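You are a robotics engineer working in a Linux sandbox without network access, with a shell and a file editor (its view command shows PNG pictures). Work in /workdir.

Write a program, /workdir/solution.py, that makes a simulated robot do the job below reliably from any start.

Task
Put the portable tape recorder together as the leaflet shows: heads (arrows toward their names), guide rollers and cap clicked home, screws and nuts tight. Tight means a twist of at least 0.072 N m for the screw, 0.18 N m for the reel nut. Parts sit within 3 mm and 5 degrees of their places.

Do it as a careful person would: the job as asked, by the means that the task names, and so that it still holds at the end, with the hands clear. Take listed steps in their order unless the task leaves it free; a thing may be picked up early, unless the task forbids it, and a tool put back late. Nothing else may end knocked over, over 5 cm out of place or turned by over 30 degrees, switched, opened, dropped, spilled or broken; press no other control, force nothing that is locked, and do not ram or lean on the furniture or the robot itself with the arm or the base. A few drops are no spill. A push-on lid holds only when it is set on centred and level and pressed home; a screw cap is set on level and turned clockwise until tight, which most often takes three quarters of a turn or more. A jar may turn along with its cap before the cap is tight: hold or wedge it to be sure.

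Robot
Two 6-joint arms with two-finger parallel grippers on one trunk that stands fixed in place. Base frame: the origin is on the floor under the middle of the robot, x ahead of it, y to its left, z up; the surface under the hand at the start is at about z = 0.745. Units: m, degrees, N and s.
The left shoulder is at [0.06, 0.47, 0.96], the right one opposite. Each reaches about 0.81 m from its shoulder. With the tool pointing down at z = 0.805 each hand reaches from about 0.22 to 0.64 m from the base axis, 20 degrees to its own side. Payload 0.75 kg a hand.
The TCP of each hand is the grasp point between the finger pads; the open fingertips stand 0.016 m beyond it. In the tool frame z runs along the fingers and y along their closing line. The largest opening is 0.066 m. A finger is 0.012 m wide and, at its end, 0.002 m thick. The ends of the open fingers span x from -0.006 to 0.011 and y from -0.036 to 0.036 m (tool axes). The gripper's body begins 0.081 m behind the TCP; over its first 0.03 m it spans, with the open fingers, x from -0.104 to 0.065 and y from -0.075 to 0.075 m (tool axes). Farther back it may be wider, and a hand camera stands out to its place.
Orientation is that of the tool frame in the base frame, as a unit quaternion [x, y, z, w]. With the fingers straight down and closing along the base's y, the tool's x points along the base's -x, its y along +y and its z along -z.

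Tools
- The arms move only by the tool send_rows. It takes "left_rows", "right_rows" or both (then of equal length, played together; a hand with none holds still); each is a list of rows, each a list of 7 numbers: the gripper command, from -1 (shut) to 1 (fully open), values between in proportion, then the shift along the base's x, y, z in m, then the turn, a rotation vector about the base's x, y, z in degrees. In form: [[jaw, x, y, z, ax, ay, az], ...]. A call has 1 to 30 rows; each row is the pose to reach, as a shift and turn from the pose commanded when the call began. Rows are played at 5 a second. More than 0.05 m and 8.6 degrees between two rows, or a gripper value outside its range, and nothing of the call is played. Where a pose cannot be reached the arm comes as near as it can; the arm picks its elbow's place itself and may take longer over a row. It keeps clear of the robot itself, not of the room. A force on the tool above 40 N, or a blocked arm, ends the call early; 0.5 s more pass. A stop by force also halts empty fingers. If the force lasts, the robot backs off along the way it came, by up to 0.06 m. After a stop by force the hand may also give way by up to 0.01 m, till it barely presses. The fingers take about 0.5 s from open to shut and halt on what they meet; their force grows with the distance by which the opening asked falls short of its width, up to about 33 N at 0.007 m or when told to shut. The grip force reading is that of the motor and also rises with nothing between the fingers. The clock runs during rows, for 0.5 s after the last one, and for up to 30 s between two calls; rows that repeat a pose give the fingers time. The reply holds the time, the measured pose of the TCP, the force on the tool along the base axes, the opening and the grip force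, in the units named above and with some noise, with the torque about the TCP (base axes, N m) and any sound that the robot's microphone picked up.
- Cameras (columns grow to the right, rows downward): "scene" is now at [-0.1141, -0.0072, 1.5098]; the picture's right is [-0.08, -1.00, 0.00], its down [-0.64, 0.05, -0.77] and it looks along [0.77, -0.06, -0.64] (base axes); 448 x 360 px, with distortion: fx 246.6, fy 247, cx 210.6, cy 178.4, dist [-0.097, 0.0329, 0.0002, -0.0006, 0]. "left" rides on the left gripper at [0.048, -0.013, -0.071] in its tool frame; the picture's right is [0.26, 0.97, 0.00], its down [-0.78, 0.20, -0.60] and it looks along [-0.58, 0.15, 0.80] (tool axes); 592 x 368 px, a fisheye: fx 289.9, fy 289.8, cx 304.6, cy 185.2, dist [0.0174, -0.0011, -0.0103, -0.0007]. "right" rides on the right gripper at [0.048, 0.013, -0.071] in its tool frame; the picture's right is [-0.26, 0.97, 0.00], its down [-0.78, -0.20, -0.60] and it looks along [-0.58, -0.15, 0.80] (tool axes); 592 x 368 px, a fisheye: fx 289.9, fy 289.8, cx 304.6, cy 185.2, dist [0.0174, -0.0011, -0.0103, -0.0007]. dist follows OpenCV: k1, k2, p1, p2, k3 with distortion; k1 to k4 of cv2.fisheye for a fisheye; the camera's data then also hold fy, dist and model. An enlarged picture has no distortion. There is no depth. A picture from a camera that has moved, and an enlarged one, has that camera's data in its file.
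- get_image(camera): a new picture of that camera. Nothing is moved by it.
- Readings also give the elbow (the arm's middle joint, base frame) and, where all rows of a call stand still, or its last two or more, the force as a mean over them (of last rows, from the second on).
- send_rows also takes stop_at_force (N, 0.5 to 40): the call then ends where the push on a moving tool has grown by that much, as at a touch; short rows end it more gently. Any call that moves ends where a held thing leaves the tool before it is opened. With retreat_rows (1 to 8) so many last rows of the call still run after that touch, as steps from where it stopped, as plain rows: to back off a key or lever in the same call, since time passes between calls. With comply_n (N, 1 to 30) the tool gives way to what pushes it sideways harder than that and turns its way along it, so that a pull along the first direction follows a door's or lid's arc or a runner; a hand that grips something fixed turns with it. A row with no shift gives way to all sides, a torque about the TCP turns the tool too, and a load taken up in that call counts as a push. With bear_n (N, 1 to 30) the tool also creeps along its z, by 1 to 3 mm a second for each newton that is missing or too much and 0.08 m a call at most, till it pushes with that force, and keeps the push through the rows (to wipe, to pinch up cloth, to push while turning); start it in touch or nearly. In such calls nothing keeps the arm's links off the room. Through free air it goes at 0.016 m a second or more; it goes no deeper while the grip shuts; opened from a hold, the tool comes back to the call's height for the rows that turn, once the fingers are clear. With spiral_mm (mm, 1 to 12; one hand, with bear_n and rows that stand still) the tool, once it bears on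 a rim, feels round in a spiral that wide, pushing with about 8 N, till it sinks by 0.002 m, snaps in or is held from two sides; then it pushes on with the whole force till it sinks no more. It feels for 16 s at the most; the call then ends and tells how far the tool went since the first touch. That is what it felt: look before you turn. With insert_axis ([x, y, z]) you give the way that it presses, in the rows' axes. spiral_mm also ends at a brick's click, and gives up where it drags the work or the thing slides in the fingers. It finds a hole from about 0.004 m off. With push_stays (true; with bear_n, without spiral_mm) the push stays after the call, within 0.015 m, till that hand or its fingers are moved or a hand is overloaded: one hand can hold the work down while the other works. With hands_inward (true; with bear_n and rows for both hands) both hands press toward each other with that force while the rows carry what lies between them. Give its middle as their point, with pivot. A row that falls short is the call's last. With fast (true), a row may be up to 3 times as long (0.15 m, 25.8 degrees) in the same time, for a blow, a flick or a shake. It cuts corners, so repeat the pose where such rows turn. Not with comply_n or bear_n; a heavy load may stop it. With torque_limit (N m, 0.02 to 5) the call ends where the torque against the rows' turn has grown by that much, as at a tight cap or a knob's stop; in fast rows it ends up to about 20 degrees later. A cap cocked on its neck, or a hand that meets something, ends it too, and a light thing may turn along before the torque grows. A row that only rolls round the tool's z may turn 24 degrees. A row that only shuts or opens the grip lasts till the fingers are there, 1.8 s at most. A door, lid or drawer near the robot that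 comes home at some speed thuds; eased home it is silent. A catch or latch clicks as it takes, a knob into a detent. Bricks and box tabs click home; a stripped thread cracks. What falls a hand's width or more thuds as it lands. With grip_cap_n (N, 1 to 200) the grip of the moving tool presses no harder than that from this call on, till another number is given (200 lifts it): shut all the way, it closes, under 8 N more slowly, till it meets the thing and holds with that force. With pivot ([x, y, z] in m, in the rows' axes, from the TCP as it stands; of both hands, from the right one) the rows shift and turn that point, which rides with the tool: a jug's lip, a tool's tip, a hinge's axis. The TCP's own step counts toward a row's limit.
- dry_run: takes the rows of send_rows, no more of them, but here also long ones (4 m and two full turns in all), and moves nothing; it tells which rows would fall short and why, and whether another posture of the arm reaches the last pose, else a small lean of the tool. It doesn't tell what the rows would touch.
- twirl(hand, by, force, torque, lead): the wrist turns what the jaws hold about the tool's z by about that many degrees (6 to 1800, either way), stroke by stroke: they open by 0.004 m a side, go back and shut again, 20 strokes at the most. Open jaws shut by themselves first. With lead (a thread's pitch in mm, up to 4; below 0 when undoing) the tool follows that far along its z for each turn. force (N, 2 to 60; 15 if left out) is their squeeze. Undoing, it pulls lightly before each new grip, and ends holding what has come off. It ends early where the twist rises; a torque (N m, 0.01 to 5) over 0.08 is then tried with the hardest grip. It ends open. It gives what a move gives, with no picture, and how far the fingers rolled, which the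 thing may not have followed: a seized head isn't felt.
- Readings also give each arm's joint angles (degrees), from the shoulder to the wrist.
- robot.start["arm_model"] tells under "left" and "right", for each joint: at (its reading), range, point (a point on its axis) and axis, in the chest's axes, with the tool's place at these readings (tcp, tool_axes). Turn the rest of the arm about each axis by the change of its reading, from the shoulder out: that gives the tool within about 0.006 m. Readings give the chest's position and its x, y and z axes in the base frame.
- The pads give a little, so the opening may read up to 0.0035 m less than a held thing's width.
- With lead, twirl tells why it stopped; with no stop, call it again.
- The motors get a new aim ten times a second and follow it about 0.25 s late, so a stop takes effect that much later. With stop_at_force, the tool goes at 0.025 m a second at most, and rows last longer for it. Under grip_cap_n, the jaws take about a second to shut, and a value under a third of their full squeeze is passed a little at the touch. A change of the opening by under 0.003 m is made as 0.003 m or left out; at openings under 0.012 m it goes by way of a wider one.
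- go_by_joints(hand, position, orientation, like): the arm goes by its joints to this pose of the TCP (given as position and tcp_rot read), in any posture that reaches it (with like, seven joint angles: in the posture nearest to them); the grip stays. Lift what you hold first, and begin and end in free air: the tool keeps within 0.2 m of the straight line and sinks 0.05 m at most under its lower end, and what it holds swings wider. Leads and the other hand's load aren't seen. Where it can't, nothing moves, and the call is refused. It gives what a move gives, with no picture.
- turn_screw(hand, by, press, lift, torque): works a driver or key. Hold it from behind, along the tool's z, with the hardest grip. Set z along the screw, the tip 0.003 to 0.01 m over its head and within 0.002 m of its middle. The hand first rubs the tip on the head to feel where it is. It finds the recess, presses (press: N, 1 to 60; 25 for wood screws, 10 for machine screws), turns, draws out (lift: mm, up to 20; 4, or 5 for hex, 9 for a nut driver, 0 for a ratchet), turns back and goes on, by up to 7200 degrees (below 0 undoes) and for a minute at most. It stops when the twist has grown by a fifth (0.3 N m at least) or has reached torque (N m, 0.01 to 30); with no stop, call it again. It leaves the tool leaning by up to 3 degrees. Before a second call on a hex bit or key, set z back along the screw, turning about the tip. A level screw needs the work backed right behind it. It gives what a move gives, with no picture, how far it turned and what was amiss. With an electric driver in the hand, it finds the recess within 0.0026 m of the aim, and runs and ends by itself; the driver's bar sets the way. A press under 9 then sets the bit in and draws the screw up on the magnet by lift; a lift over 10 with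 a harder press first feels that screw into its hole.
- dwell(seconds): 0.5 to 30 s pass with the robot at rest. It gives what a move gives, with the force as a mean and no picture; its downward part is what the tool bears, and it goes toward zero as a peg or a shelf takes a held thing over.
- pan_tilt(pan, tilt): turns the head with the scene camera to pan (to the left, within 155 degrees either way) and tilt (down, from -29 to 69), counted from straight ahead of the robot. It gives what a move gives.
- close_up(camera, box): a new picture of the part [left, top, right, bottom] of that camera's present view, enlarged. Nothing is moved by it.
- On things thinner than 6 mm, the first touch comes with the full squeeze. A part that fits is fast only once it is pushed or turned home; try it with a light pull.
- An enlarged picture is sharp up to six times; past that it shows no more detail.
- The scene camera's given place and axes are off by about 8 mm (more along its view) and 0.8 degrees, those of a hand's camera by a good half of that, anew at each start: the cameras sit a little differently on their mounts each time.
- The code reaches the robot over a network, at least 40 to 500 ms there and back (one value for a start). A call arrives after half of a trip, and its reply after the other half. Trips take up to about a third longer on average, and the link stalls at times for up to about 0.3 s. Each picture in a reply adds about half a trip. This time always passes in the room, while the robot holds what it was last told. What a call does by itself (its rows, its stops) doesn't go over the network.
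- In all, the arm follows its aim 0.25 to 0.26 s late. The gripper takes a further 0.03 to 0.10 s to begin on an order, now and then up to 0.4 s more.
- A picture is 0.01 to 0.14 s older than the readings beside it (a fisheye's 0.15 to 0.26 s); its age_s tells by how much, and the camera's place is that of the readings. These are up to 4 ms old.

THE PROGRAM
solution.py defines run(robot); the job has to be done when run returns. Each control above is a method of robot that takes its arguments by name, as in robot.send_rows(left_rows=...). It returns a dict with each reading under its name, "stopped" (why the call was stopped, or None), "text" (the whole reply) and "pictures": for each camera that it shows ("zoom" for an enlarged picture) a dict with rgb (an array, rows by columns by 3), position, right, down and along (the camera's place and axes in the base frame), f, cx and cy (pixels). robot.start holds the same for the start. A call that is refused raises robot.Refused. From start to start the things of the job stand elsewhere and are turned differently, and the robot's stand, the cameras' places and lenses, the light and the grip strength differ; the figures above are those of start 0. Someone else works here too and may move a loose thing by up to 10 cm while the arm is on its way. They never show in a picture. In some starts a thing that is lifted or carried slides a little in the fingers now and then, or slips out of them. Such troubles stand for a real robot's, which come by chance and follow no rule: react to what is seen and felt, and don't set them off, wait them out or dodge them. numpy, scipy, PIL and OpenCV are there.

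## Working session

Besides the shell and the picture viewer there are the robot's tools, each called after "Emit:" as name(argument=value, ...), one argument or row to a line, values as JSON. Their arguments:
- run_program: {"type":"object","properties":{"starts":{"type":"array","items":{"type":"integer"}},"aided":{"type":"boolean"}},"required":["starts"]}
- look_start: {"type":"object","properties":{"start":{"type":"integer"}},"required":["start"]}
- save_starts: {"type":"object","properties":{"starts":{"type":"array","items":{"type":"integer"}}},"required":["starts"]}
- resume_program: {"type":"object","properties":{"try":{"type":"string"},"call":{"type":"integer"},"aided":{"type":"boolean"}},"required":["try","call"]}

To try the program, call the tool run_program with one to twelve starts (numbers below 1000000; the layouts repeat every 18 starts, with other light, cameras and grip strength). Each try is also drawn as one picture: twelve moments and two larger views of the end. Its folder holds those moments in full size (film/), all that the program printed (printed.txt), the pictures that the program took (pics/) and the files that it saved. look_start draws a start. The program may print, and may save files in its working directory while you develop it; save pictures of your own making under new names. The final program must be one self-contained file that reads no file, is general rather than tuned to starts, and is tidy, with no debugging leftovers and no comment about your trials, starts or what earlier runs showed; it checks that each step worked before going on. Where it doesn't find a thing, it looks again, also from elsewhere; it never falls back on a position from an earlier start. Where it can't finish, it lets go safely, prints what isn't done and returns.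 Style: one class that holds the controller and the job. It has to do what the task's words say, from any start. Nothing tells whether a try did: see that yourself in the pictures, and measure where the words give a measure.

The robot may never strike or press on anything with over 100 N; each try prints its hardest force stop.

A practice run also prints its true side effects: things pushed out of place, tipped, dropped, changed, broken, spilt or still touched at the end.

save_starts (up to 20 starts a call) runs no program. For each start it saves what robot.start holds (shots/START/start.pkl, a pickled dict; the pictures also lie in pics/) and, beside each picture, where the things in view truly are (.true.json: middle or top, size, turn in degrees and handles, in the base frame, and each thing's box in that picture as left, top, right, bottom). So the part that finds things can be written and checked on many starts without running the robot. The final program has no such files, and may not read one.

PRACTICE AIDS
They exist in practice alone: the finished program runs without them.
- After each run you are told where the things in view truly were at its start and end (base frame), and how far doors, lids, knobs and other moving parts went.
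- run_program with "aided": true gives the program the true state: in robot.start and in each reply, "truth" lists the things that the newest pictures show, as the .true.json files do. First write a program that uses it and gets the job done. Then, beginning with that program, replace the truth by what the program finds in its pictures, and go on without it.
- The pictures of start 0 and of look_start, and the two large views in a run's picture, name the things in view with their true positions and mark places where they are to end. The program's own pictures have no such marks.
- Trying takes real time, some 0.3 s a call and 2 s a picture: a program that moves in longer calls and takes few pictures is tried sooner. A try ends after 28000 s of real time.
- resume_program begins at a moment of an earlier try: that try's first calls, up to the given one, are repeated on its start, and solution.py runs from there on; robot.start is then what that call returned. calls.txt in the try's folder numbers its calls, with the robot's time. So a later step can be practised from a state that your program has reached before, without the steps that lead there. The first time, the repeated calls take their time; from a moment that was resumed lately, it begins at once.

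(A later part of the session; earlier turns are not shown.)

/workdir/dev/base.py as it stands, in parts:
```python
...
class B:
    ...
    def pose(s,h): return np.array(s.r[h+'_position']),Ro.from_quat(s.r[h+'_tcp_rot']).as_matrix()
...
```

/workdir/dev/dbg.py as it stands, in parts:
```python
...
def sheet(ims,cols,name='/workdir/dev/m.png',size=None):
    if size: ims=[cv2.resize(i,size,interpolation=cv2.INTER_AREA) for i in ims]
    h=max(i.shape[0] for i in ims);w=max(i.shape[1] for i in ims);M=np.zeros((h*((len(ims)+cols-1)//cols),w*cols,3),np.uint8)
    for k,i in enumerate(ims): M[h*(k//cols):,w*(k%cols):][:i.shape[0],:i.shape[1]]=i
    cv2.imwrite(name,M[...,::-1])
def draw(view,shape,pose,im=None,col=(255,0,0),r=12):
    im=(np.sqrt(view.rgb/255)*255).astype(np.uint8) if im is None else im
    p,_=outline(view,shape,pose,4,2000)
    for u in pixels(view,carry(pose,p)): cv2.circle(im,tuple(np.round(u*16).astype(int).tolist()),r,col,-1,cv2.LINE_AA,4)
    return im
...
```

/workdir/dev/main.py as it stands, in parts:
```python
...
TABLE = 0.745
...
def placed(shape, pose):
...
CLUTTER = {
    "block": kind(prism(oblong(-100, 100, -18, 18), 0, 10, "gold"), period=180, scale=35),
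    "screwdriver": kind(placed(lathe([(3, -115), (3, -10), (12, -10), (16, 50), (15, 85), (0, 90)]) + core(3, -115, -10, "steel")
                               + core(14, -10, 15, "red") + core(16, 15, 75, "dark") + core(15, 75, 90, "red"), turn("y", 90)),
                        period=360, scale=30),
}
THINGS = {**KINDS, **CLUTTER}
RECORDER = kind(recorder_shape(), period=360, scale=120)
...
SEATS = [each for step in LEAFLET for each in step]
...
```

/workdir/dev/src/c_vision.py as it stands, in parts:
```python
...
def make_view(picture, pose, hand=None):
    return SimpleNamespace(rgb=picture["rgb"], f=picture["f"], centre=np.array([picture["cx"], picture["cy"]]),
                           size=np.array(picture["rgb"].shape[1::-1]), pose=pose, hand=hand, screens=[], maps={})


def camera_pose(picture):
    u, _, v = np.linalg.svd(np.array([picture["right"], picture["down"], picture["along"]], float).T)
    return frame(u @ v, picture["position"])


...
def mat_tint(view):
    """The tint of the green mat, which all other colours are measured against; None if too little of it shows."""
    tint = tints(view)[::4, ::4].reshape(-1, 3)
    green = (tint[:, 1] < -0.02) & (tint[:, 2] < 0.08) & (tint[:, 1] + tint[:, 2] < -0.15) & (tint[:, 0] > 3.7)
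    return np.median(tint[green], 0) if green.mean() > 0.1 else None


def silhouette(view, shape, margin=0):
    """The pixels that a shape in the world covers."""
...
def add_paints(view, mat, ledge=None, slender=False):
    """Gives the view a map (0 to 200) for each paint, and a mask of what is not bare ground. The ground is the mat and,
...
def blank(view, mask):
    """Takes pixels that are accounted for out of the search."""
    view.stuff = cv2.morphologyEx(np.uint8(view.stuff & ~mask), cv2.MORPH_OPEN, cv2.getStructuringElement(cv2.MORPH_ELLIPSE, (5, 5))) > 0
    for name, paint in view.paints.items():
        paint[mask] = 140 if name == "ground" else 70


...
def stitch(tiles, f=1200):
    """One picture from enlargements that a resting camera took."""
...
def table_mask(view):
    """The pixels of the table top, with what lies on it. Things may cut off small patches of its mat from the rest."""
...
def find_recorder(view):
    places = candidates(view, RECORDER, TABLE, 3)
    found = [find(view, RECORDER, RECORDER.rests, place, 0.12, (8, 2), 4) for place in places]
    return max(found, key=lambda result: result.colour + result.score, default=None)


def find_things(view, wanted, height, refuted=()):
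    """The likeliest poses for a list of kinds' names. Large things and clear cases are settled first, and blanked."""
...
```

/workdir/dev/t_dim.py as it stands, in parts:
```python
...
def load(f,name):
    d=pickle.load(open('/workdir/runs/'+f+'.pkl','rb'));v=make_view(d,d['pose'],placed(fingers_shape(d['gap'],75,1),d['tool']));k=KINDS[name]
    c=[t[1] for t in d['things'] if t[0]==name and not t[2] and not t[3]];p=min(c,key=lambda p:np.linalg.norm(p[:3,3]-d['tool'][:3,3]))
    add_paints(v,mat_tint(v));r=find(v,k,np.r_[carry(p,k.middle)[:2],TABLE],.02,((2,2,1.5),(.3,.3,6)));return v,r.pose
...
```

Emit:
run_program(
  starts=[288,289,290,291,292,293,294,295,296,297,298,299],
)

```text
start 288: the program ran to its end; ended at 2967 s after 1958 calls; force stops 0; side effects: none; picture: runs/038_start288/film.png
truly, at the start (base frame, m): portable tape recorder middle [0.585, -0.114, 0.798], turned -91.0 degrees; head cover middle [0.429, -0.203, 0.762], turned -88.0 degrees; reel table middle [0.457, 0.185, 0.752], turned 179.0 degrees; empty reel middle [0.664, 0.161, 0.75], turned -63.0 degrees; reel table middle [0.496, -0.374, 0.752], turned -73.0 degrees; empty reel middle [0.632, -0.369, 0.75], turned 117.0 degrees; capstan sleeve middle [0.314, -0.44, 0.755], turned 68.0 degrees; pinch roller middle [0.343, -0.355, 0.753], turned 30.0 degrees; erase head middle [0.371, 0.275, 0.754], turned -96.0 degrees; record head middle [0.52, 0.16, 0.754], turned 148.0 degrees; playback head middle [0.435, 0.069, 0.754], turned -12.0 degrees; screw middle [0.378, 0.183, 0.748], turned 62.0 degrees; screw middle [0.407, -0.083, 0.748], turned 180.0 degrees; guide roller middle [0.405, 0.015, 0.754], turned 158.0 degrees; guide roller middle [0.427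, -0.348, 0.754], turned -58.0 degrees; roller cap middle [0.391, 0.066, 0.751], turned 137.0 degrees
truly, at the end (base frame, m): portable tape recorder middle [0.585, -0.114, 0.798], turned -91.0 degrees; head cover middle [0.531, -0.094, 0.832], turned -92.0 degrees; reel table middle [0.63, -0.187, 0.822], turned -137.0 degrees; empty reel middle [0.63, -0.187, 0.834], turned -121.0 degrees; reel table middle [0.634, -0.043, 0.822], turned -158.0 degrees; empty reel middle [0.634, -0.044, 0.834], turned 108.0 degrees; capstan sleeve middle [0.531, -0.197, 0.825], turned -41.0 degrees; pinch roller middle [0.507, -0.197, 0.823], turned 139.0 degrees; erase head middle [0.532, -0.06, 0.829], turned -92.0 degrees; record head middle [0.531, -0.094, 0.829], turned -91.0 degrees; playback head middle [0.53, -0.128, 0.829], turned -92.0 degrees; screw middle [0.532, -0.03, 0.843], turned 43.0 degrees; guide roller middle [0.544, 0.013, 0.824], turned 117.0 degrees; guide roller middle [0.537, -0.239, 0.824], turned -91.0 degrees; roller cap middle [0.507, -0.197, 0.837], turned 145.0 degrees; reel nut middle [0.63, -0.187, 0.847], turned -10.0 degrees
head cover: stopped in row 5 (right hand): the held thing left the tool; the commanded pose is now the measured one

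start 289: the program ran to its end; ended at 2888 s after 1790 calls; force stops 0; side effects: none; picture: runs/038_start289/film.png
truly, at the start (base frame, m): portable tape recorder middle [0.547, 0.007, 0.798], turned -87.0 degrees; head cover middle [0.412, -0.23, 0.762], turned 168.0 degrees; reel table middle [0.411, 0.405, 0.752], turned 76.0 degrees; empty reel middle [0.565, 0.324, 0.75], turned 12.0 degrees; reel table middle [0.541, -0.206, 0.752], turned -150.0 degrees; empty reel middle [0.676, -0.302, 0.75], turned -98.0 degrees; capstan sleeve middle [0.319, -0.301, 0.755], turned -53.0 degrees; pinch roller middle [0.383, -0.325, 0.753], turned -74.0 degrees; erase head middle [0.483, 0.193, 0.754], turned 15.0 degrees; record head middle [0.34, 0.29, 0.754], turned 77.0 degrees; playback head middle [0.357, 0.34, 0.754], turned 113.0 degrees; screw middle [0.453, 0.334, 0.748], turned 4.0 degrees; screw middle [0.341, 0.126, 0.748], turned -107.0 degrees; guide roller middle [0.393, 0.116, 0.754], turned 151.0 degrees; guide roller middle [0.61, -0.191, 0.754], turned 69.0 degrees; roller cap middle [0.394, 0.208, 0.751], turned 76.0 degrees
truly, at the end (base frame, m): portable tape recorder middle [0.547, 0.007, 0.798], turned -87.0 degrees; head cover middle [0.493, 0.021, 0.832], turned -87.0 degrees; reel table middle [0.59, 0.081, 0.822], turned 131.0 degrees; empty reel middle [0.59, 0.082, 0.834], turned -72.0 degrees; reel table middle [0.599, -0.063, 0.822], turned 172.0 degrees; empty reel middle [0.598, -0.062, 0.834], turned -42.0 degrees; capstan sleeve middle [0.501, -0.081, 0.825], turned 74.0 degrees; pinch roller middle [0.477, -0.082, 0.823], turned 20.0 degrees; erase head middle [0.49, 0.055, 0.829], turned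 -87.0 degrees; record head middle [0.492, 0.021, 0.829], turned -86.0 degrees; playback head middle [0.494, -0.013, 0.829], turned -86.0 degrees; screw middle [0.495, -0.043, 0.843], turned 141.0 degrees; guide roller middle [0.495, 0.13, 0.824], turned 88.0 degrees; guide roller middle [0.51, -0.122, 0.824], turned 112.0 degrees; roller cap middle [0.477, -0.083, 0.837], turned 180.0 degrees; reel nut middle [0.599, -0.062, 0.847], turned 36.0 degrees

start 290: the program ran to its end; ended at 2599 s after 1753 calls; force stops 0; side effects: none; picture: runs/038_start290/film.png
truly, at the start (base frame, m): portable tape recorder middle [0.514, -0.05, 0.798], turned -90.0 degrees; head cover middle [0.358, -0.173, 0.762], turned -92.0 degrees; reel table middle [0.482, 0.183, 0.752], turned 44.0 degrees; empty reel middle [0.636, 0.228, 0.75], turned -152.0 degrees; reel table middle [0.282, -0.384, 0.752], turned -173.0 degrees; empty reel middle [0.552, -0.285, 0.75], turned -4.0 degrees; capstan sleeve middle [0.61, -0.378, 0.755], turned 66.0 degrees; pinch roller middle [0.421, -0.38, 0.753], turned 92.0 degrees; erase head middle [0.279, -0.03, 0.754], turned -80.0 degrees; record head middle [0.383, 0.179, 0.754], turned 34.0 degrees; playback head middle [0.363, -0.02, 0.754], turned 38.0 degrees; screw middle [0.333, -0.06, 0.748], turned 86.0 degrees; screw middle [0.266, 0.232, 0.749], turned 41.0 degrees; guide roller middle [0.364, 0.075, 0.754], turned -112.0 degrees; guide roller middle [0.383, -0.291, 0.754], turned 160.0 degrees; roller cap middle [0.438, 0.252, 0.751], turned -80.0 degrees
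truly, at the end (base frame, m): portable tape recorder middle [0.514, -0.05, 0.798], turned -90.0 degrees; head cover middle [0.46, -0.032, 0.832], turned -91.0 degrees; reel table middle [0.562, 0.022, 0.822], turned 95.0 degrees; empty reel middle [0.562, 0.022, 0.834], turned -174.0 degrees; reel table middle [0.561, -0.122, 0.822], turned 17.0 degrees; empty reel middle [0.561, -0.122, 0.834], turned -39.0 degrees; capstan sleeve middle [0.462, -0.134, 0.825], turned -158.0 degrees; pinch roller middle [0.438, -0.134, 0.823], turned -172.0 degrees; erase head middle [0.46, 0.003, 0.829], turned -90.0 degrees; record head middle [0.459, -0.031, 0.829], turned -91.0 degrees; playback head middle [0.459, -0.065, 0.829], turned -91.0 degrees; screw middle [0.46, 0.033, 0.843], turned 80.0 degrees; screw middle [0.459, -0.095, 0.843], turned 145.0 degrees; guide roller middle [0.47, 0.076, 0.824], turned -179.0 degrees; guide roller middle [0.469, -0.176, 0.824], turned 138.0 degrees; roller cap middle [0.438, -0.134, 0.837], turned 19.0 degrees
erase head: stopped in row 3 (left hand): the held thing left the tool; the commanded pose is now the measured one

start 291: the program ran to its end; ended at 2600 s after 1669 calls; force stops 0; side effects: none; picture: runs/038_start291/film.png
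truly, at the start (base frame, m): portable tape recorder middle [0.54, -0.064, 0.798], turned -81.0 degrees; head cover middle [0.352, -0.135, 0.762], turned -88.0 degrees; reel table middle [0.298, 0.276, 0.752], turned 22.0 degrees; empty reel middle [0.569, 0.286, 0.75], turned -170.0 degrees; reel table middle [0.438, -0.37, 0.752], turned 110.0 degrees; empty reel middle [0.573, -0.343, 0.75], turned -79.0 degrees; capstan sleeve middle [0.319, -0.297, 0.755], turned 143.0 degrees; pinch roller middle [0.452, -0.298, 0.753], turned 30.0 degrees; erase head middle [0.446, 0.317, 0.754], turned -68.0 degrees; record head middle [0.381, 0.134, 0.754], turned 155.0 degrees; playback head middle [0.274, 0.196, 0.754], turned 132.0 degrees; screw middle [0.344, 0.12, 0.748], turned -67.0 degrees; screw middle [0.311, -0.373, 0.749], turned -17.0 degrees; guide roller middle [0.343, 0.2, 0.754], turned -24.0 degrees; guide roller middle [0.351, -0.38, 0.754], turned 100.0 degrees; roller cap middle [0.402, 0.357, 0.751], turned -77.0 degrees
truly, at the end (base frame, m): portable tape recorder middle [0.54, -0.064, 0.798], turned -81.0 degrees; head cover middle [0.484, -0.055, 0.832], turned -82.0 degrees; reel table middle [0.577, 0.014, 0.822], turned 121.0 degrees; empty reel middle [0.576, 0.015, 0.834], turned -115.0 degrees; reel table middle [0.598, -0.128, 0.822], turned -172.0 degrees; empty reel middle [0.598, -0.127, 0.834], turned 9.0 degrees; capstan sleeve middle [0.502, -0.155, 0.825], turned 50.0 degrees; pinch roller middle [0.479, -0.159, 0.823], turned 107.0 degrees; erase head middle [0.479, -0.021, 0.829], turned -81.0 degrees; record head middle [0.484, -0.054, 0.829], turned -82.0 degrees; playback head middle [0.489, -0.088, 0.829], turned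 -82.0 degrees; screw middle [0.474, 0.009, 0.843], turned 160.0 degrees; screw middle [0.493, -0.117, 0.843], turned -82.0 degrees; guide roller middle [0.477, 0.054, 0.824], turned 35.0 degrees; guide roller middle [0.515, -0.195, 0.824], turned 9.0 degrees; roller cap middle [0.478, -0.159, 0.837], turned 52.0 degrees
erase head: the erase head is not where it was

start 292: the program ran to its end; ended at 3480 s after 2236 calls; force stops 0; side effects: none; picture: runs/038_start292/film.png
truly, at the start (base frame, m): portable tape recorder middle [0.644, -0.066, 0.798], turned 75.0 degrees; head cover middle [0.453, -0.207, 0.762], turned -88.0 degrees; reel table middle [0.562, 0.247, 0.752], turned 114.0 degrees; empty reel middle [0.717, 0.219, 0.75], turned 85.0 degrees; reel table middle [0.549, -0.4, 0.752], turned 109.0 degrees; empty reel middle [0.697, -0.355, 0.75], turned 35.0 degrees; capstan sleeve middle [0.376, -0.42, 0.755], turned 152.0 degrees; pinch roller middle [0.453, -0.323, 0.753], turned 15.0 degrees; erase head middle [0.458, 0.038, 0.754], turned 47.0 degrees; record head middle [0.351, -0.063, 0.754], turned 45.0 degrees; playback head middle [0.482, 0.222, 0.754], turned 88.0 degrees; screw middle [0.418, 0.252, 0.748], turned 167.0 degrees; screw middle [0.42, -0.411, 0.748], turned -108.0 degrees; guide roller middle [0.583, 0.325, 0.754], turned 110.0 degrees; guide roller middle [0.572, -0.308, 0.754], turned 85.0 degrees; roller cap middle [0.456, -0.098, 0.751], turned -36.0 degrees
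truly, at the end (base frame, m): portable tape recorder middle [0.535, -0.05, 0.798], turned 83.0 degrees; head cover middle [0.587, -0.075, 0.832], turned 83.0 degrees; reel table middle [0.496, 0.027, 0.822], turned 37.0 degrees; empty reel middle [0.496, 0.027, 0.834], turned 94.0 degrees; reel table middle [0.479, -0.116, 0.822], turned -160.0 degrees; empty reel middle [0.479, -0.116, 0.834], turned 143.0 degrees; capstan sleeve middle [0.595, 0.028, 0.825], turned -151.0 degrees; pinch roller middle [0.619, 0.025, 0.823], turned 129.0 degrees; erase head middle [0.583, -0.108, 0.83], turned 75.0 degrees; record head middle [0.587, -0.075, 0.829], turned 84.0 degrees; screw middle [0.579, -0.138, 0.843], turned -112.0 degrees; screw middle [0.594, -0.011, 0.843], turned -166.0 degrees; guide roller middle [0.593, 0.07, 0.824], turned 41.0 degrees; guide roller middle [0.564, -0.181, 0.824], turned 116.0 degrees; roller cap middle [0.619, 0.025, 0.837], turned -133.0 degrees; reel nut middle [0.496, 0.027, 0.847], turned -179.0 degrees
record head: the record head is not between the fingers

start 293: the program ran to its end; ended at 2527 s after 1654 calls; force stops 0; side effects: none; picture: runs/038_start293/film.png
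truly, at the start (base frame, m): portable tape recorder middle [0.514, 0.05, 0.798], turned -90.0 degrees; head cover middle [0.36, -0.007, 0.762], turned -89.0 degrees; reel table middle [0.393, 0.314, 0.752], turned 175.0 degrees; empty reel middle [0.681, 0.363, 0.75], turned -66.0 degrees; reel table middle [0.356, -0.251, 0.752], turned 171.0 degrees; empty reel middle [0.549, -0.207, 0.75], turned 145.0 degrees; capstan sleeve middle [0.342, -0.138, 0.755], turned 36.0 degrees; pinch roller middle [0.43, -0.186, 0.753], turned 171.0 degrees; erase head middle [0.328, 0.106, 0.754], turned -154.0 degrees; record head middle [0.515, 0.281, 0.754], turned 165.0 degrees; playback head middle [0.427, 0.46, 0.754], turned -93.0 degrees; screw middle [0.351, -0.105, 0.748], turned -116.0 degrees; screw middle [0.298, 0.059, 0.748], turned -85.0 degrees; guide roller middle [0.493, 0.45, 0.754], turned 150.0 degrees; guide roller middle [0.263, -0.29, 0.754], turned -76.0 degrees; roller cap middle [0.245, -0.04, 0.751], turned 43.0 degrees
truly, at the end (base frame, m): portable tape recorder middle [0.515, 0.05, 0.798], turned -90.0 degrees; head cover middle [0.46, 0.067, 0.832], turned -91.0 degrees; reel table middle [0.562, 0.122, 0.822], turned 105.0 degrees; empty reel middle [0.562, 0.122, 0.834], turned -95.0 degrees; reel table middle [0.562, -0.022, 0.822], turned -94.0 degrees; empty reel middle [0.562, -0.022, 0.834], turned 99.0 degrees; capstan sleeve middle [0.463, -0.035, 0.825], turned 97.0 degrees; pinch roller middle [0.439, -0.035, 0.823], turned 130.0 degrees; erase head middle [0.46, 0.102, 0.829], turned -90.0 degrees; record head middle [0.46, 0.068, 0.829], turned -91.0 degrees; playback head middle [0.46, 0.034, 0.829], turned -90.0 degrees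; screw middle [0.46, 0.004, 0.843], turned -179.0 degrees; screw middle [0.46, 0.132, 0.843], turned 38.0 degrees; guide roller middle [0.47, 0.176, 0.824], turned 65.0 degrees; guide roller middle [0.47, -0.076, 0.824], turned 36.0 degrees; roller cap middle [0.439, -0.035, 0.837], turned -77.0 degrees
record head: the hand is held up

start 294: the program ran to its end; ended at 2840 s after 1900 calls; force stops 0; side effects: none; picture: runs/038_start294/film.png
truly, at the start (base frame, m): portable tape recorder middle [0.59, -0.037, 0.798], turned -92.0 degrees; head cover middle [0.394, -0.112, 0.762], turned -94.0 degrees; reel table middle [0.476, 0.233, 0.752], turned 15.0 degrees; empty reel middle [0.638, 0.264, 0.75], turned -51.0 degrees; reel table middle [0.408, -0.303, 0.752], turned -143.0 degrees; empty reel middle [0.6, -0.301, 0.75], turned 16.0 degrees; capstan sleeve middle [0.298, 0.041, 0.755], turned -81.0 degrees; pinch roller middle [0.432, 0.066, 0.753], turned 6.0 degrees; erase head middle [0.449, 0.012, 0.754], turned 16.0 degrees; record head middle [0.407, 0.255, 0.754], turned -123.0 degrees; playback head middle [0.396, 0.201, 0.754], turned 162.0 degrees; screw middle [0.298, -0.003, 0.748], turned 159.0 degrees; screw middle [0.305, 0.08, 0.748], turned 131.0 degrees; guide roller middle [0.438, 0.115, 0.754], turned -75.0 degrees; guide roller middle [0.455, -0.381, 0.754], turned -174.0 degrees; roller cap middle [0.347, 0.374, 0.751], turned -36.0 degrees
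truly, at the end (base frame, m): portable tape recorder middle [0.59, -0.037, 0.798], turned -92.0 degrees; head cover middle [0.536, -0.017, 0.832], turned -93.0 degrees; reel table middle [0.64, 0.034, 0.822], turned 88.0 degrees; empty reel middle [0.64, 0.034, 0.834], turned -100.0 degrees; reel table middle [0.635, -0.11, 0.822], turned -64.0 degrees; empty reel middle [0.634, -0.11, 0.834], turned -39.0 degrees; capstan sleeve middle [0.536, -0.12, 0.825], turned -146.0 degrees; pinch roller middle [0.512, -0.119, 0.823], turned -61.0 degrees; erase head middle [0.537, 0.017, 0.829], turned -92.0 degrees; record head middle [0.536, -0.017, 0.829], turned -93.0 degrees; playback head middle [0.535, -0.051, 0.829], turned -92.0 degrees; screw middle [0.534, -0.081, 0.843], turned -77.0 degrees; screw middle [0.538, 0.047, 0.843], turned -156.0 degrees; guide roller middle [0.55, 0.091, 0.824], turned -111.0 degrees; guide roller middle [0.541, -0.161, 0.824], turned -56.0 degrees; roller cap middle [0.512, -0.119, 0.837], turned 132.0 degrees
record head: the record head is not where it was

start 295: the program ran to its end; ended at 2710 s after 1498 calls; force stops 0; side effects: none; picture: runs/038_start295/film.png
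truly, at the start (base frame, m): portable tape recorder middle [0.514, -0.05, 0.798], turned -90.0 degrees; head cover middle [0.363, -0.054, 0.762], turned -87.0 degrees; reel table middle [0.38, 0.183, 0.752], turned 110.0 degrees; empty reel middle [0.624, 0.303, 0.75], turned -164.0 degrees; reel table middle [0.447, -0.308, 0.752], turned 89.0 degrees; empty reel middle [0.585, -0.317, 0.75], turned -129.0 degrees; capstan sleeve middle [0.355, -0.357, 0.755], turned -145.0 degrees; pinch roller middle [0.368, -0.224, 0.753], turned -22.0 degrees; erase head middle [0.347, -0.161, 0.754], turned -3.0 degrees; record head middle [0.417, 0.35, 0.754], turned 0.0 degrees; playback head middle [0.292, 0.228, 0.754], turned -155.0 degrees; screw middle [0.42, -0.255, 0.748], turned -96.0 degrees; screw middle [0.459, 0.19, 0.749], turned -34.0 degrees; guide roller middle [0.336, 0.321, 0.754], turned -125.0 degrees; guide roller middle [0.316, -0.391, 0.754], turned -166.0 degrees; roller cap middle [0.36, 0.066, 0.751], turned -105.0 degrees
truly, at the end (base frame, m): portable tape recorder middle [0.515, -0.05, 0.798], turned -90.0 degrees; head cover middle [0.461, -0.033, 0.832], turned -90.0 degrees; reel table middle [0.562, 0.022, 0.822], turned -172.0 degrees; empty reel middle [0.562, 0.022, 0.834], turned -119.0 degrees; reel table middle [0.562, -0.122, 0.822], turned 29.0 degrees; empty reel middle [0.562, -0.122, 0.834], turned -110.0 degrees; pinch roller middle [0.439, -0.135, 0.823], turned 28.0 degrees; erase head middle [0.46, 0.002, 0.83], turned -90.0 degrees; record head middle [0.46, -0.032, 0.829], turned -90.0 degrees; playback head middle [0.46, -0.066, 0.829], turned -90.0 degrees; screw middle [0.46, -0.096, 0.843], turned 113.0 degrees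; screw middle [0.46, 0.032, 0.843], turned -178.0 degrees; guide roller middle [0.47, 0.076, 0.824], turned -51.0 degrees; guide roller middle [0.47, -0.176, 0.824], turned -136.0 degrees; roller cap middle [0.439, -0.135, 0.839], turned -84.0 degrees; reel nut middle [0.562, 0.022, 0.847], turned -143.0 degrees
guide roller: the guide roller is not where it was

start 296: the program ran to its end; ended at 2563 s after 1770 calls; force stops 2, the hardest at 51 N; side effects: none; picture: runs/038_start296/film.png
truly, at the start (base frame, m): portable tape recorder middle [0.535, 0.024, 0.798], turned -90.0 degrees; head cover middle [0.374, -0.049, 0.762], turned 95.0 degrees; reel table middle [0.419, 0.364, 0.752], turned -29.0 degrees; empty reel middle [0.595, 0.319, 0.75], turned -119.0 degrees; reel table middle [0.309, -0.233, 0.752], turned 98.0 degrees; empty reel middle [0.521, -0.258, 0.75], turned -10.0 degrees; capstan sleeve middle [0.368, 0.088, 0.755], turned -91.0 degrees; pinch roller middle [0.413, -0.346, 0.753], turned 96.0 degrees; erase head middle [0.353, 0.297, 0.754], turned -145.0 degrees; record head middle [0.339, 0.246, 0.754], turned 97.0 degrees; playback head middle [0.391, 0.158, 0.754], turned 3.0 degrees; screw middle [0.296, 0.315, 0.748], turned -173.0 degrees; screw middle [0.339, -0.153, 0.749], turned 113.0 degrees; guide roller middle [0.462, 0.287, 0.754], turned -158.0 degrees; guide roller middle [0.33, -0.35, 0.754], turned 56.0 degrees; roller cap middle [0.459, 0.225, 0.751], turned 152.0 degrees
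truly, at the end (base frame, m): portable tape recorder middle [0.534, 0.025, 0.798], turned -90.0 degrees; head cover middle [0.481, 0.042, 0.832], turned -90.0 degrees; reel table middle [0.582, 0.096, 0.822], turned 21.0 degrees; empty reel middle [0.582, 0.097, 0.834], turned -63.0 degrees; reel table middle [0.583, -0.047, 0.822], turned -2.0 degrees; empty reel middle [0.582, -0.047, 0.834], turned -57.0 degrees; capstan sleeve middle [0.483, -0.06, 0.825], turned -78.0 degrees; pinch roller middle [0.46, -0.061, 0.823], turned -154.0 degrees; erase head middle [0.48, 0.076, 0.829], turned -91.0 degrees; record head middle [0.48, 0.042, 0.829], turned -91.0 degrees; playback head middle [0.48, 0.008, 0.829], turned -89.0 degrees; screw middle [0.48, 0.106, 0.843], turned 10.0 degrees; screw middle [0.48, -0.022, 0.843], turned 178.0 degrees; guide roller middle [0.489, 0.15, 0.824], turned 113.0 degrees; guide roller middle [0.491, -0.102, 0.824], turned -90.0 degrees; roller cap middle [0.459, -0.061, 0.837], turned -138.0 degrees
screw: the screw is not between the fingers
screw: stopped in row 1 (right hand): the force on the tool passed its limit at 40 N (the readings are from after the stop); the commanded pose is now the measured one

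start 297: the program ran to its end; ended at 2610 s after 1676 calls; force stops 0; side effects: none; picture: runs/038_start297/film.png
truly, at the start (base frame, m): portable tape recorder middle [0.564, -0.054, 0.798], turned -86.0 degrees; head cover middle [0.384, -0.116, 0.762], turned 98.0 degrees; reel table middle [0.42, 0.221, 0.752], turned 86.0 degrees; empty reel middle [0.58, 0.269, 0.75], turned 50.0 degrees; reel table middle [0.369, -0.324, 0.752], turned 5.0 degrees; empty reel middle [0.574, -0.293, 0.75], turned -92.0 degrees; capstan sleeve middle [0.466, -0.3, 0.755], turned 108.0 degrees; pinch roller middle [0.457, -0.354, 0.753], turned -90.0 degrees; erase head middle [0.35, 0.048, 0.754], turned 20.0 degrees; record head middle [0.295, 0.316, 0.754], turned -117.0 degrees; playback head middle [0.362, 0.17, 0.754], turned 96.0 degrees; screw middle [0.34, 0.23, 0.748], turned -167.0 degrees; screw middle [0.243, -0.106, 0.748], turned -176.0 degrees; guide roller middle [0.375, 0.318, 0.754], turned 103.0 degrees; guide roller middle [0.284, -0.291, 0.754], turned 14.0 degrees; roller cap middle [0.394, 0.065, 0.751], turned -49.0 degrees
truly, at the end (base frame, m): portable tape recorder middle [0.565, -0.054, 0.798], turned -86.0 degrees; head cover middle [0.509, -0.041, 0.832], turned -86.0 degrees; reel table middle [0.607, 0.021, 0.822], turned 2.0 degrees; empty reel middle [0.607, 0.021, 0.834], turned 120.0 degrees; reel table middle [0.617, -0.122, 0.822], turned -54.0 degrees; empty reel middle [0.617, -0.122, 0.834], turned -90.0 degrees; pinch roller middle [0.496, -0.145, 0.823], turned -5.0 degrees; erase head middle [0.506, -0.006, 0.829], turned -86.0 degrees; record head middle [0.509, -0.04, 0.829], turned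 -86.0 degrees; playback head middle [0.511, -0.074, 0.829], turned -86.0 degrees; screw middle [0.504, 0.024, 0.843], turned 144.0 degrees; screw middle [0.514, -0.104, 0.843], turned -72.0 degrees; guide roller middle [0.51, 0.068, 0.824], turned 159.0 degrees; guide roller middle [0.53, -0.183, 0.824], turned 139.0 degrees; roller cap middle [0.496, -0.145, 0.837], turned -64.0 degrees; reel nut middle [0.606, 0.021, 0.847], turned -165.0 degrees

start 298: the program ran to its end; ended at 1113 s after 611 calls; force stops 0; side effects: none; picture: runs/038_start298/film.png
truly, at the start (base frame, m): portable tape recorder middle [0.665, 0.1, 0.798], turned -94.0 degrees; head cover middle [0.494, 0.085, 0.762], turned -95.0 degrees; reel table middle [0.433, 0.452, 0.752], turned 173.0 degrees; empty reel middle [0.666, 0.346, 0.75], turned -172.0 degrees; reel table middle [0.406, -0.169, 0.752], turned 11.0 degrees; empty reel middle [0.602, -0.146, 0.75], turned -81.0 degrees; capstan sleeve middle [0.667, -0.24, 0.755], turned -88.0 degrees; pinch roller middle [0.469, -0.036, 0.753], turned 30.0 degrees; erase head middle [0.345, 0.035, 0.754], turned -72.0 degrees; record head middle [0.445, 0.287, 0.754], turned -139.0 degrees; playback head middle [0.346, 0.363, 0.754], turned 81.0 degrees; screw middle [0.39, 0.4, 0.749], turned 157.0 degrees; screw middle [0.5, 0.354, 0.748], turned -88.0 degrees; guide roller middle [0.451, 0.362, 0.754], turned -114.0 degrees; guide roller middle [0.483, -0.211, 0.754], turned 155.0 degrees; roller cap middle [0.644, 0.471, 0.751], turned 159.0 degrees
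truly, at the end (base frame, m): portable tape recorder middle [0.534, 0.085, 0.798], turned -90.0 degrees; head cover middle [0.542, 0.368, 0.762], turned -60.0 degrees; reel table middle [0.433, 0.452, 0.752], turned 173.0 degrees; empty reel middle [0.744, 0.332, 0.75], turned -172.0 degrees; reel table middle [0.406, -0.169, 0.752], turned 11.0 degrees; empty reel middle [0.602, -0.146, 0.75], turned -81.0 degrees; capstan sleeve middle [0.667, -0.24, 0.755], turned -88.0 degrees; pinch roller middle [0.454, -0.119, 0.753], turned 55.0 degrees; erase head middle [0.345, 0.035, 0.754], turned -72.0 degrees; record head middle [0.445, 0.287, 0.754], turned -139.0 degrees; playback head middle [0.346, 0.363, 0.754], turned 81.0 degrees; screw middle [0.39, 0.4, 0.749], turned 157.0 degrees; screw middle [0.5, 0.354, 0.748], turned -88.0 degrees; guide roller middle [0.451, 0.362, 0.754], turned -114.0 degrees; guide roller middle [0.483, -0.211, 0.754], turned 155.0 degrees; roller cap middle [0.644, 0.471, 0.751], turned 159.0 degrees
erase head: the erase head is nowhere to be seen
erase head: the erase head is nowhere to be seen
erase head: the erase head is nowhere to be seen
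erase head: the erase head is nowhere to be seen
erase head: the erase head is nowhere to be seen
erase head: the erase head is nowhere to be seen
erase head: the erase head is nowhere to be seen
erase head: the erase head is nowhere to be seen
Not done: erase head, record head, playback head, head cover, screw, screw, capstan sleeve, pinch roller, roller cap, guide roller, guide roller, reel table, reel table, empty reel, empty reel, reel nut, reel nut

start 299: the program ran to its end; ended at 2549 s after 1847 calls; force stops 1, the hardest at 40 N; side effects: none; picture: runs/038_start299/film.png
truly, at the start (base frame, m): portable tape recorder middle [0.509, -0.003, 0.798], turned -91.0 degrees; head cover middle [0.351, 0.021, 0.762], turned 84.0 degrees; reel table middle [0.36, 0.316, 0.752], turned 108.0 degrees; empty reel middle [0.549, 0.36, 0.75], turned -158.0 degrees; reel table middle [0.467, -0.268, 0.752], turned -67.0 degrees; empty reel middle [0.605, -0.271, 0.75], turned 119.0 degrees; capstan sleeve middle [0.397, -0.339, 0.755], turned 17.0 degrees; pinch roller middle [0.351, -0.318, 0.753], turned -131.0 degrees; erase head middle [0.354, 0.149, 0.754], turned 20.0 degrees; record head middle [0.283, 0.302, 0.754], turned -11.0 degrees; playback head middle [0.565, 0.217, 0.754], turned 67.0 degrees; screw middle [0.424, 0.264, 0.749], turned -148.0 degrees; screw middle [0.43, 0.394, 0.748], turned 168.0 degrees; guide roller middle [0.507, 0.24, 0.754], turned -156.0 degrees; guide roller middle [0.39, -0.239, 0.754], turned -140.0 degrees; roller cap middle [0.487, 0.195, 0.751], turned -90.0 degrees
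truly, at the end (base frame, m): portable tape recorder middle [0.509, -0.002, 0.798], turned -91.0 degrees; head cover middle [0.456, 0.016, 0.832], turned -91.0 degrees; reel table middle [0.558, 0.069, 0.822], turned 17.0 degrees; empty reel middle [0.558, 0.069, 0.834], turned -106.0 degrees; reel table middle [0.555, -0.075, 0.822], turned -108.0 degrees; empty reel middle [0.555, -0.075, 0.834], turned -171.0 degrees; capstan sleeve middle [0.456, -0.086, 0.825], turned -84.0 degrees; pinch roller middle [0.432, -0.086, 0.823], turned -28.0 degrees; erase head middle [0.455, 0.051, 0.829], turned -91.0 degrees; record head middle [0.455, 0.017, 0.829], turned -91.0 degrees; playback head middle [0.454, -0.017, 0.83], turned -92.0 degrees; screw middle [0.456, 0.081, 0.843], turned 42.0 degrees; screw middle [0.454, -0.047, 0.843], turned 111.0 degrees; guide roller middle [0.467, 0.125, 0.824], turned 101.0 degrees; guide roller middle [0.462, -0.127, 0.824], turned -162.0 degrees; roller cap middle [0.432, -0.086, 0.837], turned -5.0 degrees
empty reel: stopped in row 5 (right hand): the held thing left the tool; the commanded pose is now the measured one
```

```bash
cd /workdir/runs/038_start298; ls; ls pics | wc -l; ls pics | head -8; head -5 calls.txt | cut -c1-300; cat pics/$(ls pics | grep json | sed -n 6p) | head -c 900; echo; cat printed.txt | head -3; cd ../038_start292; ls pics | wc -l; sed -n 300,305p calls.txt | cut -c1-400
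```

```text
calls.txt
film
film.png
pics
printed.txt
solution.py
420
000_left.json
000_left.png
000_right.json
000_right.png
000_scene.json
000_scene.png
010_scene.json
010_scene.png
1 1.3 s pan_tilt
2 2.1 s send_rows
3 3.8 s send_rows
4 4.6 s send_rows
5 6.2 s send_rows
{"position": [-0.1211, 0.0, 1.4971], "right": [0.0009, -1.0, 0.0], "down": [-0.7429, -0.0006, -0.6693], "along": [0.6693, 0.0006, -0.7429], "f": 1084.0, "cx": 460.5, "cy": 200.9, "age_s": 0.034}
erase head: the erase head is nowhere to be seen
erase head: the erase head is nowhere to be seen
erase head: the erase head is nowhere to be seen
460
300 498.0 s close_up
301 506.9 s send_rows
302 509.5 s send_rows
303 510.4 s send_rows
304 510.6 s close_up
305 514.5 s send_rows
```

View /workdir/runs/038_start298/film.png

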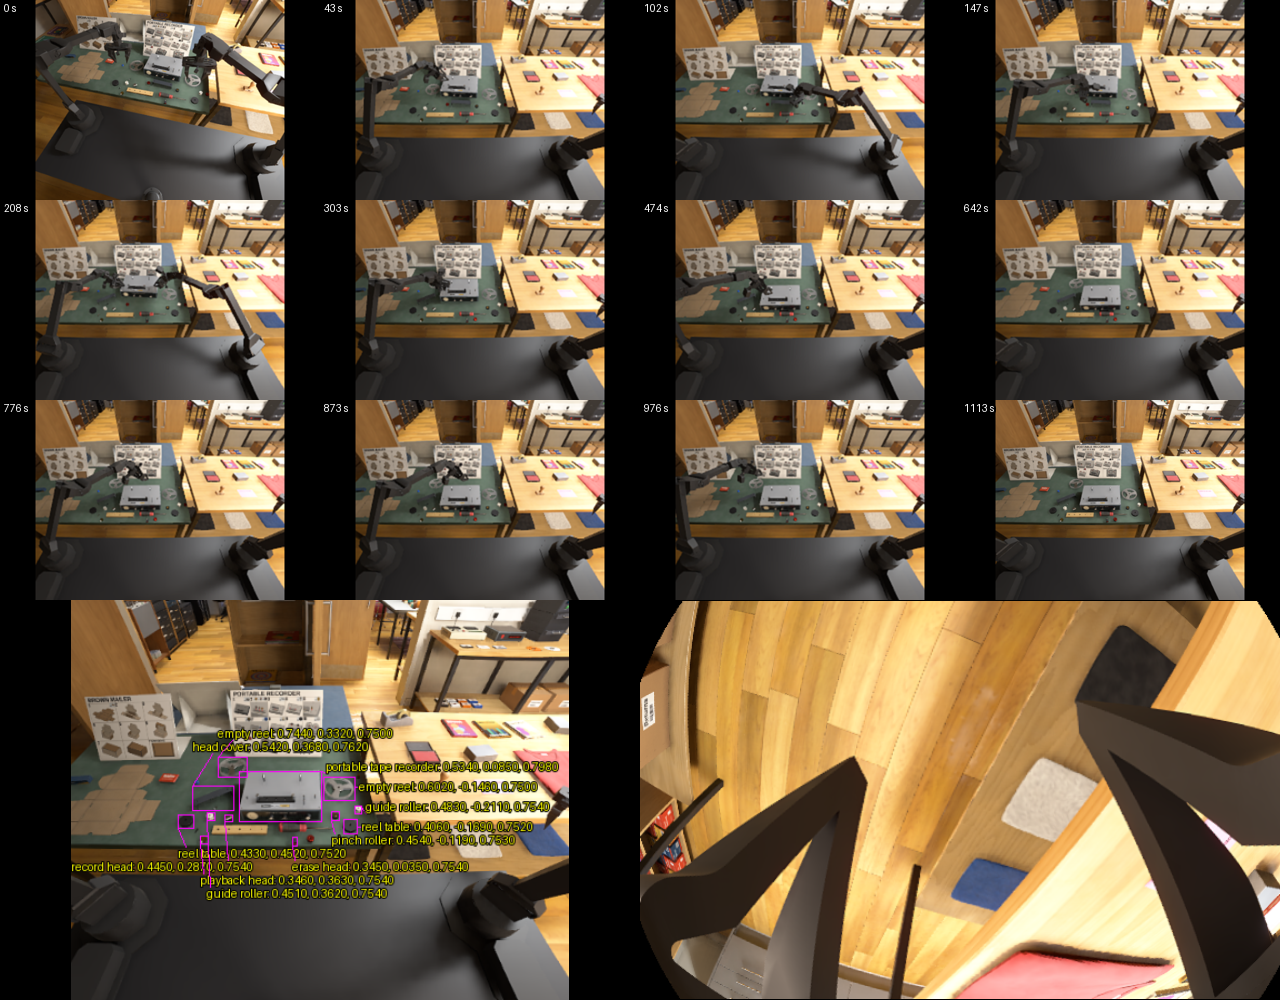

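```bash
cd /workdir/dev; cat > rp.py <<'E'
from dbg import *
import os,re
def pic(run,name):
    d=json.load(open(f'/workdir/runs/{run}/pics/{name}.json'));d['rgb']=np.ascontiguousarray(cv2.imread(f'/workdir/runs/{run}/pics/{name}.png')[...,::-1]);return d
def names(run): return sorted((f[:-5] for f in os.listdir(f'/workdir/runs/{run}/pics') if f.endswith('json')),key=lambda n:int(n.split('_')[0]))
def surveys(run):
    N=names(run);out=[]
    for i,n in enumerate(N):
        if n.endswith('scene') and i>3:
            k=int(n.split('_')[0]);g=[]
            for m in N[i+1:]:
                if m.endswith('zoom') and int(m.split('_')[0])==k+1+len(g): g.append(m)
                else: break
            if len(g)>3: out.append(g)
    return out
def overview(run,g):
    p=stitch([pic(run,n) for n in g]);v=make_view(p,camera_pose(p));m=mat_tint(v);v.mat=m;add_paints(v,np.array([4.8,-.1,-.15]) if m is None else m);v.table=table_mask(v);blank(v,~v.table);return v
E
cat > t298.py <<'E'
from rp import *
run='038_start298';print(names(run)[:90]);S=surveys(run);print([s[0] for s in S]);ims=[]
for g in S[:2]:
    v=overview(run,g);print(v.mat);r=find_recorder(v);blank(v,silhouette(v,placed(RECORDER.shape,r.pose),3));st=v.stuff.copy();dk=v.paints['dark'].copy()
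    f=find_things(v,[s.name for s in SEATS]+list(CLUTTER),TABLE);im=(np.sqrt(v.rgb/255)*255).astype(np.uint8)
    for n,x in f: draw(v,THINGS[n].shape,x.pose,im);print(n,round(x.merit,2),x.pose[:2,3]*1e3,end='; ')
    print();ims=[im[200:,400:1500],np.dstack([dk,st*120,st*0]).astype(np.uint8)[200:,400:1500]]
sheet(ims,1)
E
python3 t298.py | cut -c1-1500
```

```text
['000_left', '000_scene', '000_right', '010_scene', '011_zoom', '012_zoom', '013_zoom', '014_zoom', '015_zoom', '016_zoom', '017_zoom', '018_zoom', '022_zoom', '026_zoom', '030_zoom', '038_zoom', '042_zoom', '046_zoom', '050_zoom', '054_zoom', '090_zoom', '102_zoom', '107_zoom', '112_zoom', '116_zoom', '127_zoom', '138_zoom', '145_zoom', '164_scene', '165_zoom', '166_zoom', '167_zoom', '168_zoom', '169_zoom', '170_zoom', '171_zoom', '172_zoom', '176_zoom', '180_zoom', '194_zoom', '201_zoom', '208_zoom', '225_scene', '226_zoom', '227_zoom', '228_zoom', '229_zoom', '230_zoom', '231_zoom', '232_zoom', '233_zoom', '237_zoom', '240_zoom', '243_zoom', '246_zoom', '249_zoom', '253_zoom', '256_zoom', '259_zoom', '262_zoom', '269_zoom', '272_zoom', '276_zoom', '281_scene', '282_zoom', '283_zoom', '284_zoom', '285_zoom', '286_zoom', '287_zoom', '288_zoom', '289_zoom', '293_zoom', '296_zoom', '299_zoom', '302_zoom', '305_zoom', '309_zoom', '312_zoom', '315_zoom', '318_zoom', '325_zoom', '328_zoom', '331_zoom', '336_scene', '337_zoom', '338_zoom', '339_zoom', '340_zoom', '341_zoom']
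['165_zoom', '226_zoom', '282_zoom', '337_zoom', '392_zoom', '446_zoom', '500_zoom', '554_zoom', '607_zoom']
[ 4.42 -0.12 -0.16]
block 1.55 [395.79 240.88]; head cover 1.28 [545.08 374.36]; empty reel 1.42 [ 609.76 -140.49]; reel table 1.44 [434.22 457.14]; reel table 1.35 [ 413.83 -165.2 ]; screwdriver 1.1 [397.33   6.59]; guide roller 1.33 [ 491.82 -206.48]; guide roller 1.28 [454.68 366.85]; reel nut 1.28 [ 488.78 -256.15]; screw 1.32 [510.34 354.97]; reel nut 1.27 [492.95 198.12]; pinch roller 1.26 [ 460.89 -114.02]; screw 1.23 [382.03 407.93]; roller cap 1.23 [645.87 477.21]; playback head 1.2 [ 686.02 -232.42]; record head 1.14 [452.33 287.48]; 
[ 4.41 -0.12 -0.16]
block 1.43 [395.91 240.84]; empty reel 1.42 [ 608.99 -140.34]; reel table 1.46 [434.21 457.15]; reel table 1.35 [ 413.86 -165.18]; head cover 1.24 [544.74 373.85]; screwdriver 1.07 [399.21   5.94]; guide roller 1.28 [454.62 366.82]; guide roller 1.28 [ 491.76 -206.48]; pinch roller 1.28 [ 460.7  -113.81]; reel nut 1.3 [ 488.48 -256.06]; screw 1.31 [509.79 354.53]; reel nut 1.26 [356.17 -17.99]; roller cap 1.23 [645.94 477.11]; screw 1.21 [381.97 407.94]; playback head 1.19 [ 678.81 -227.46]; record head 1.02 [452.8  288.23]; 
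```

View /workdir/dev/m.png

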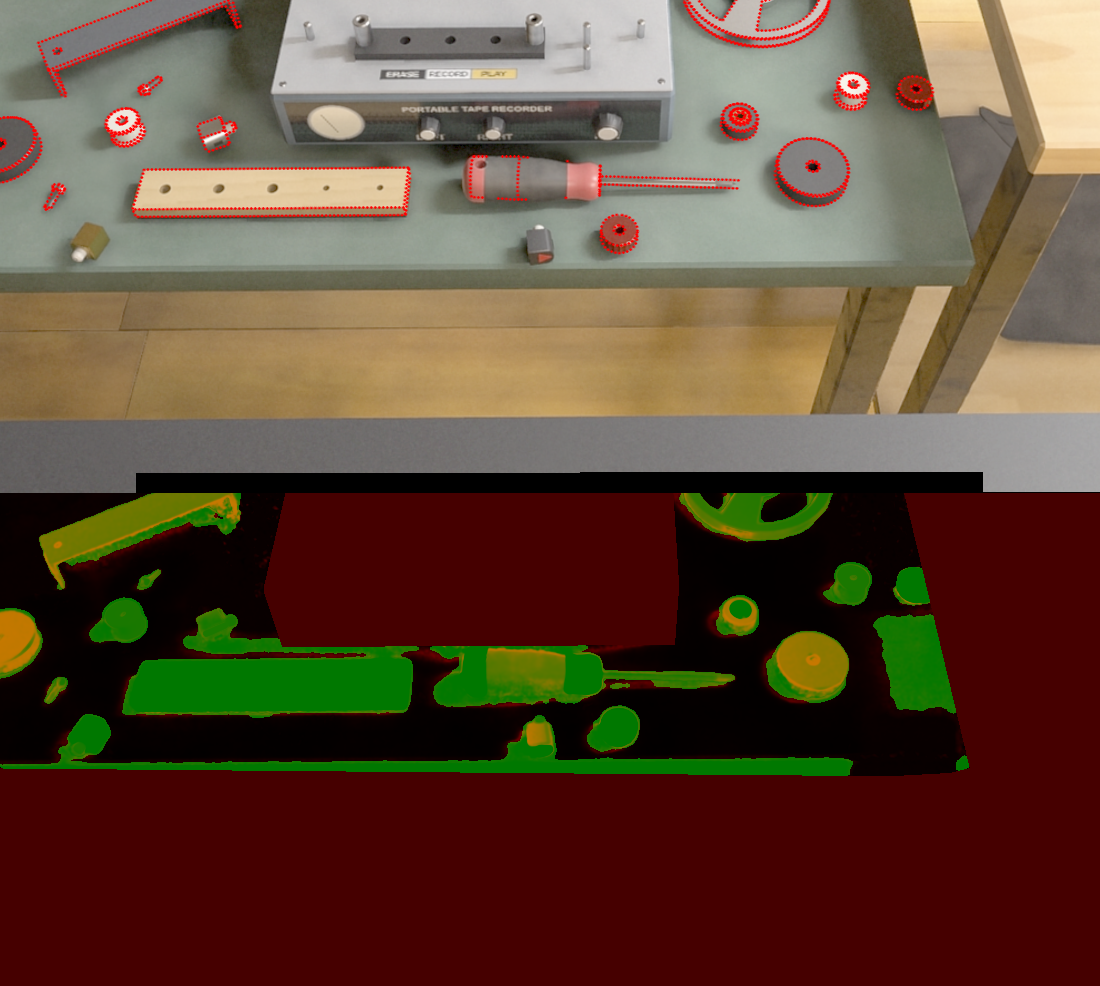

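```bash
cd /workdir/dev; cat > t298b.py <<'E'
from rp import *
run='038_start298';ims=[]
for n in ('259','262'):
    p=pic(run,n+'_zoom');v=make_view(p,camera_pose(p),'left');m=mat_tint(v);print(m,v.pose[:3,3]);add_paints(v,np.array([4.8,-.1,-.15]) if m is None else m)
    ims+=[(np.sqrt(v.rgb/255)*255).astype(np.uint8),np.dstack([v.paints['dark'],v.stuff*120,v.paints['ground']]).astype(np.uint8)]
    for nm,x in find_things(v,['erase head'],TABLE): print(n,x.merit,x.colour,x.score,x.pose[:3,3])
sheet(ims,2,'/workdir/dev/m2.png')
E
python3 t298b.py
```

```text
None [0.29 0.2  1.06]
[ 4.53 -0.14 -0.1 ] [0.29 0.03 1.04]
```

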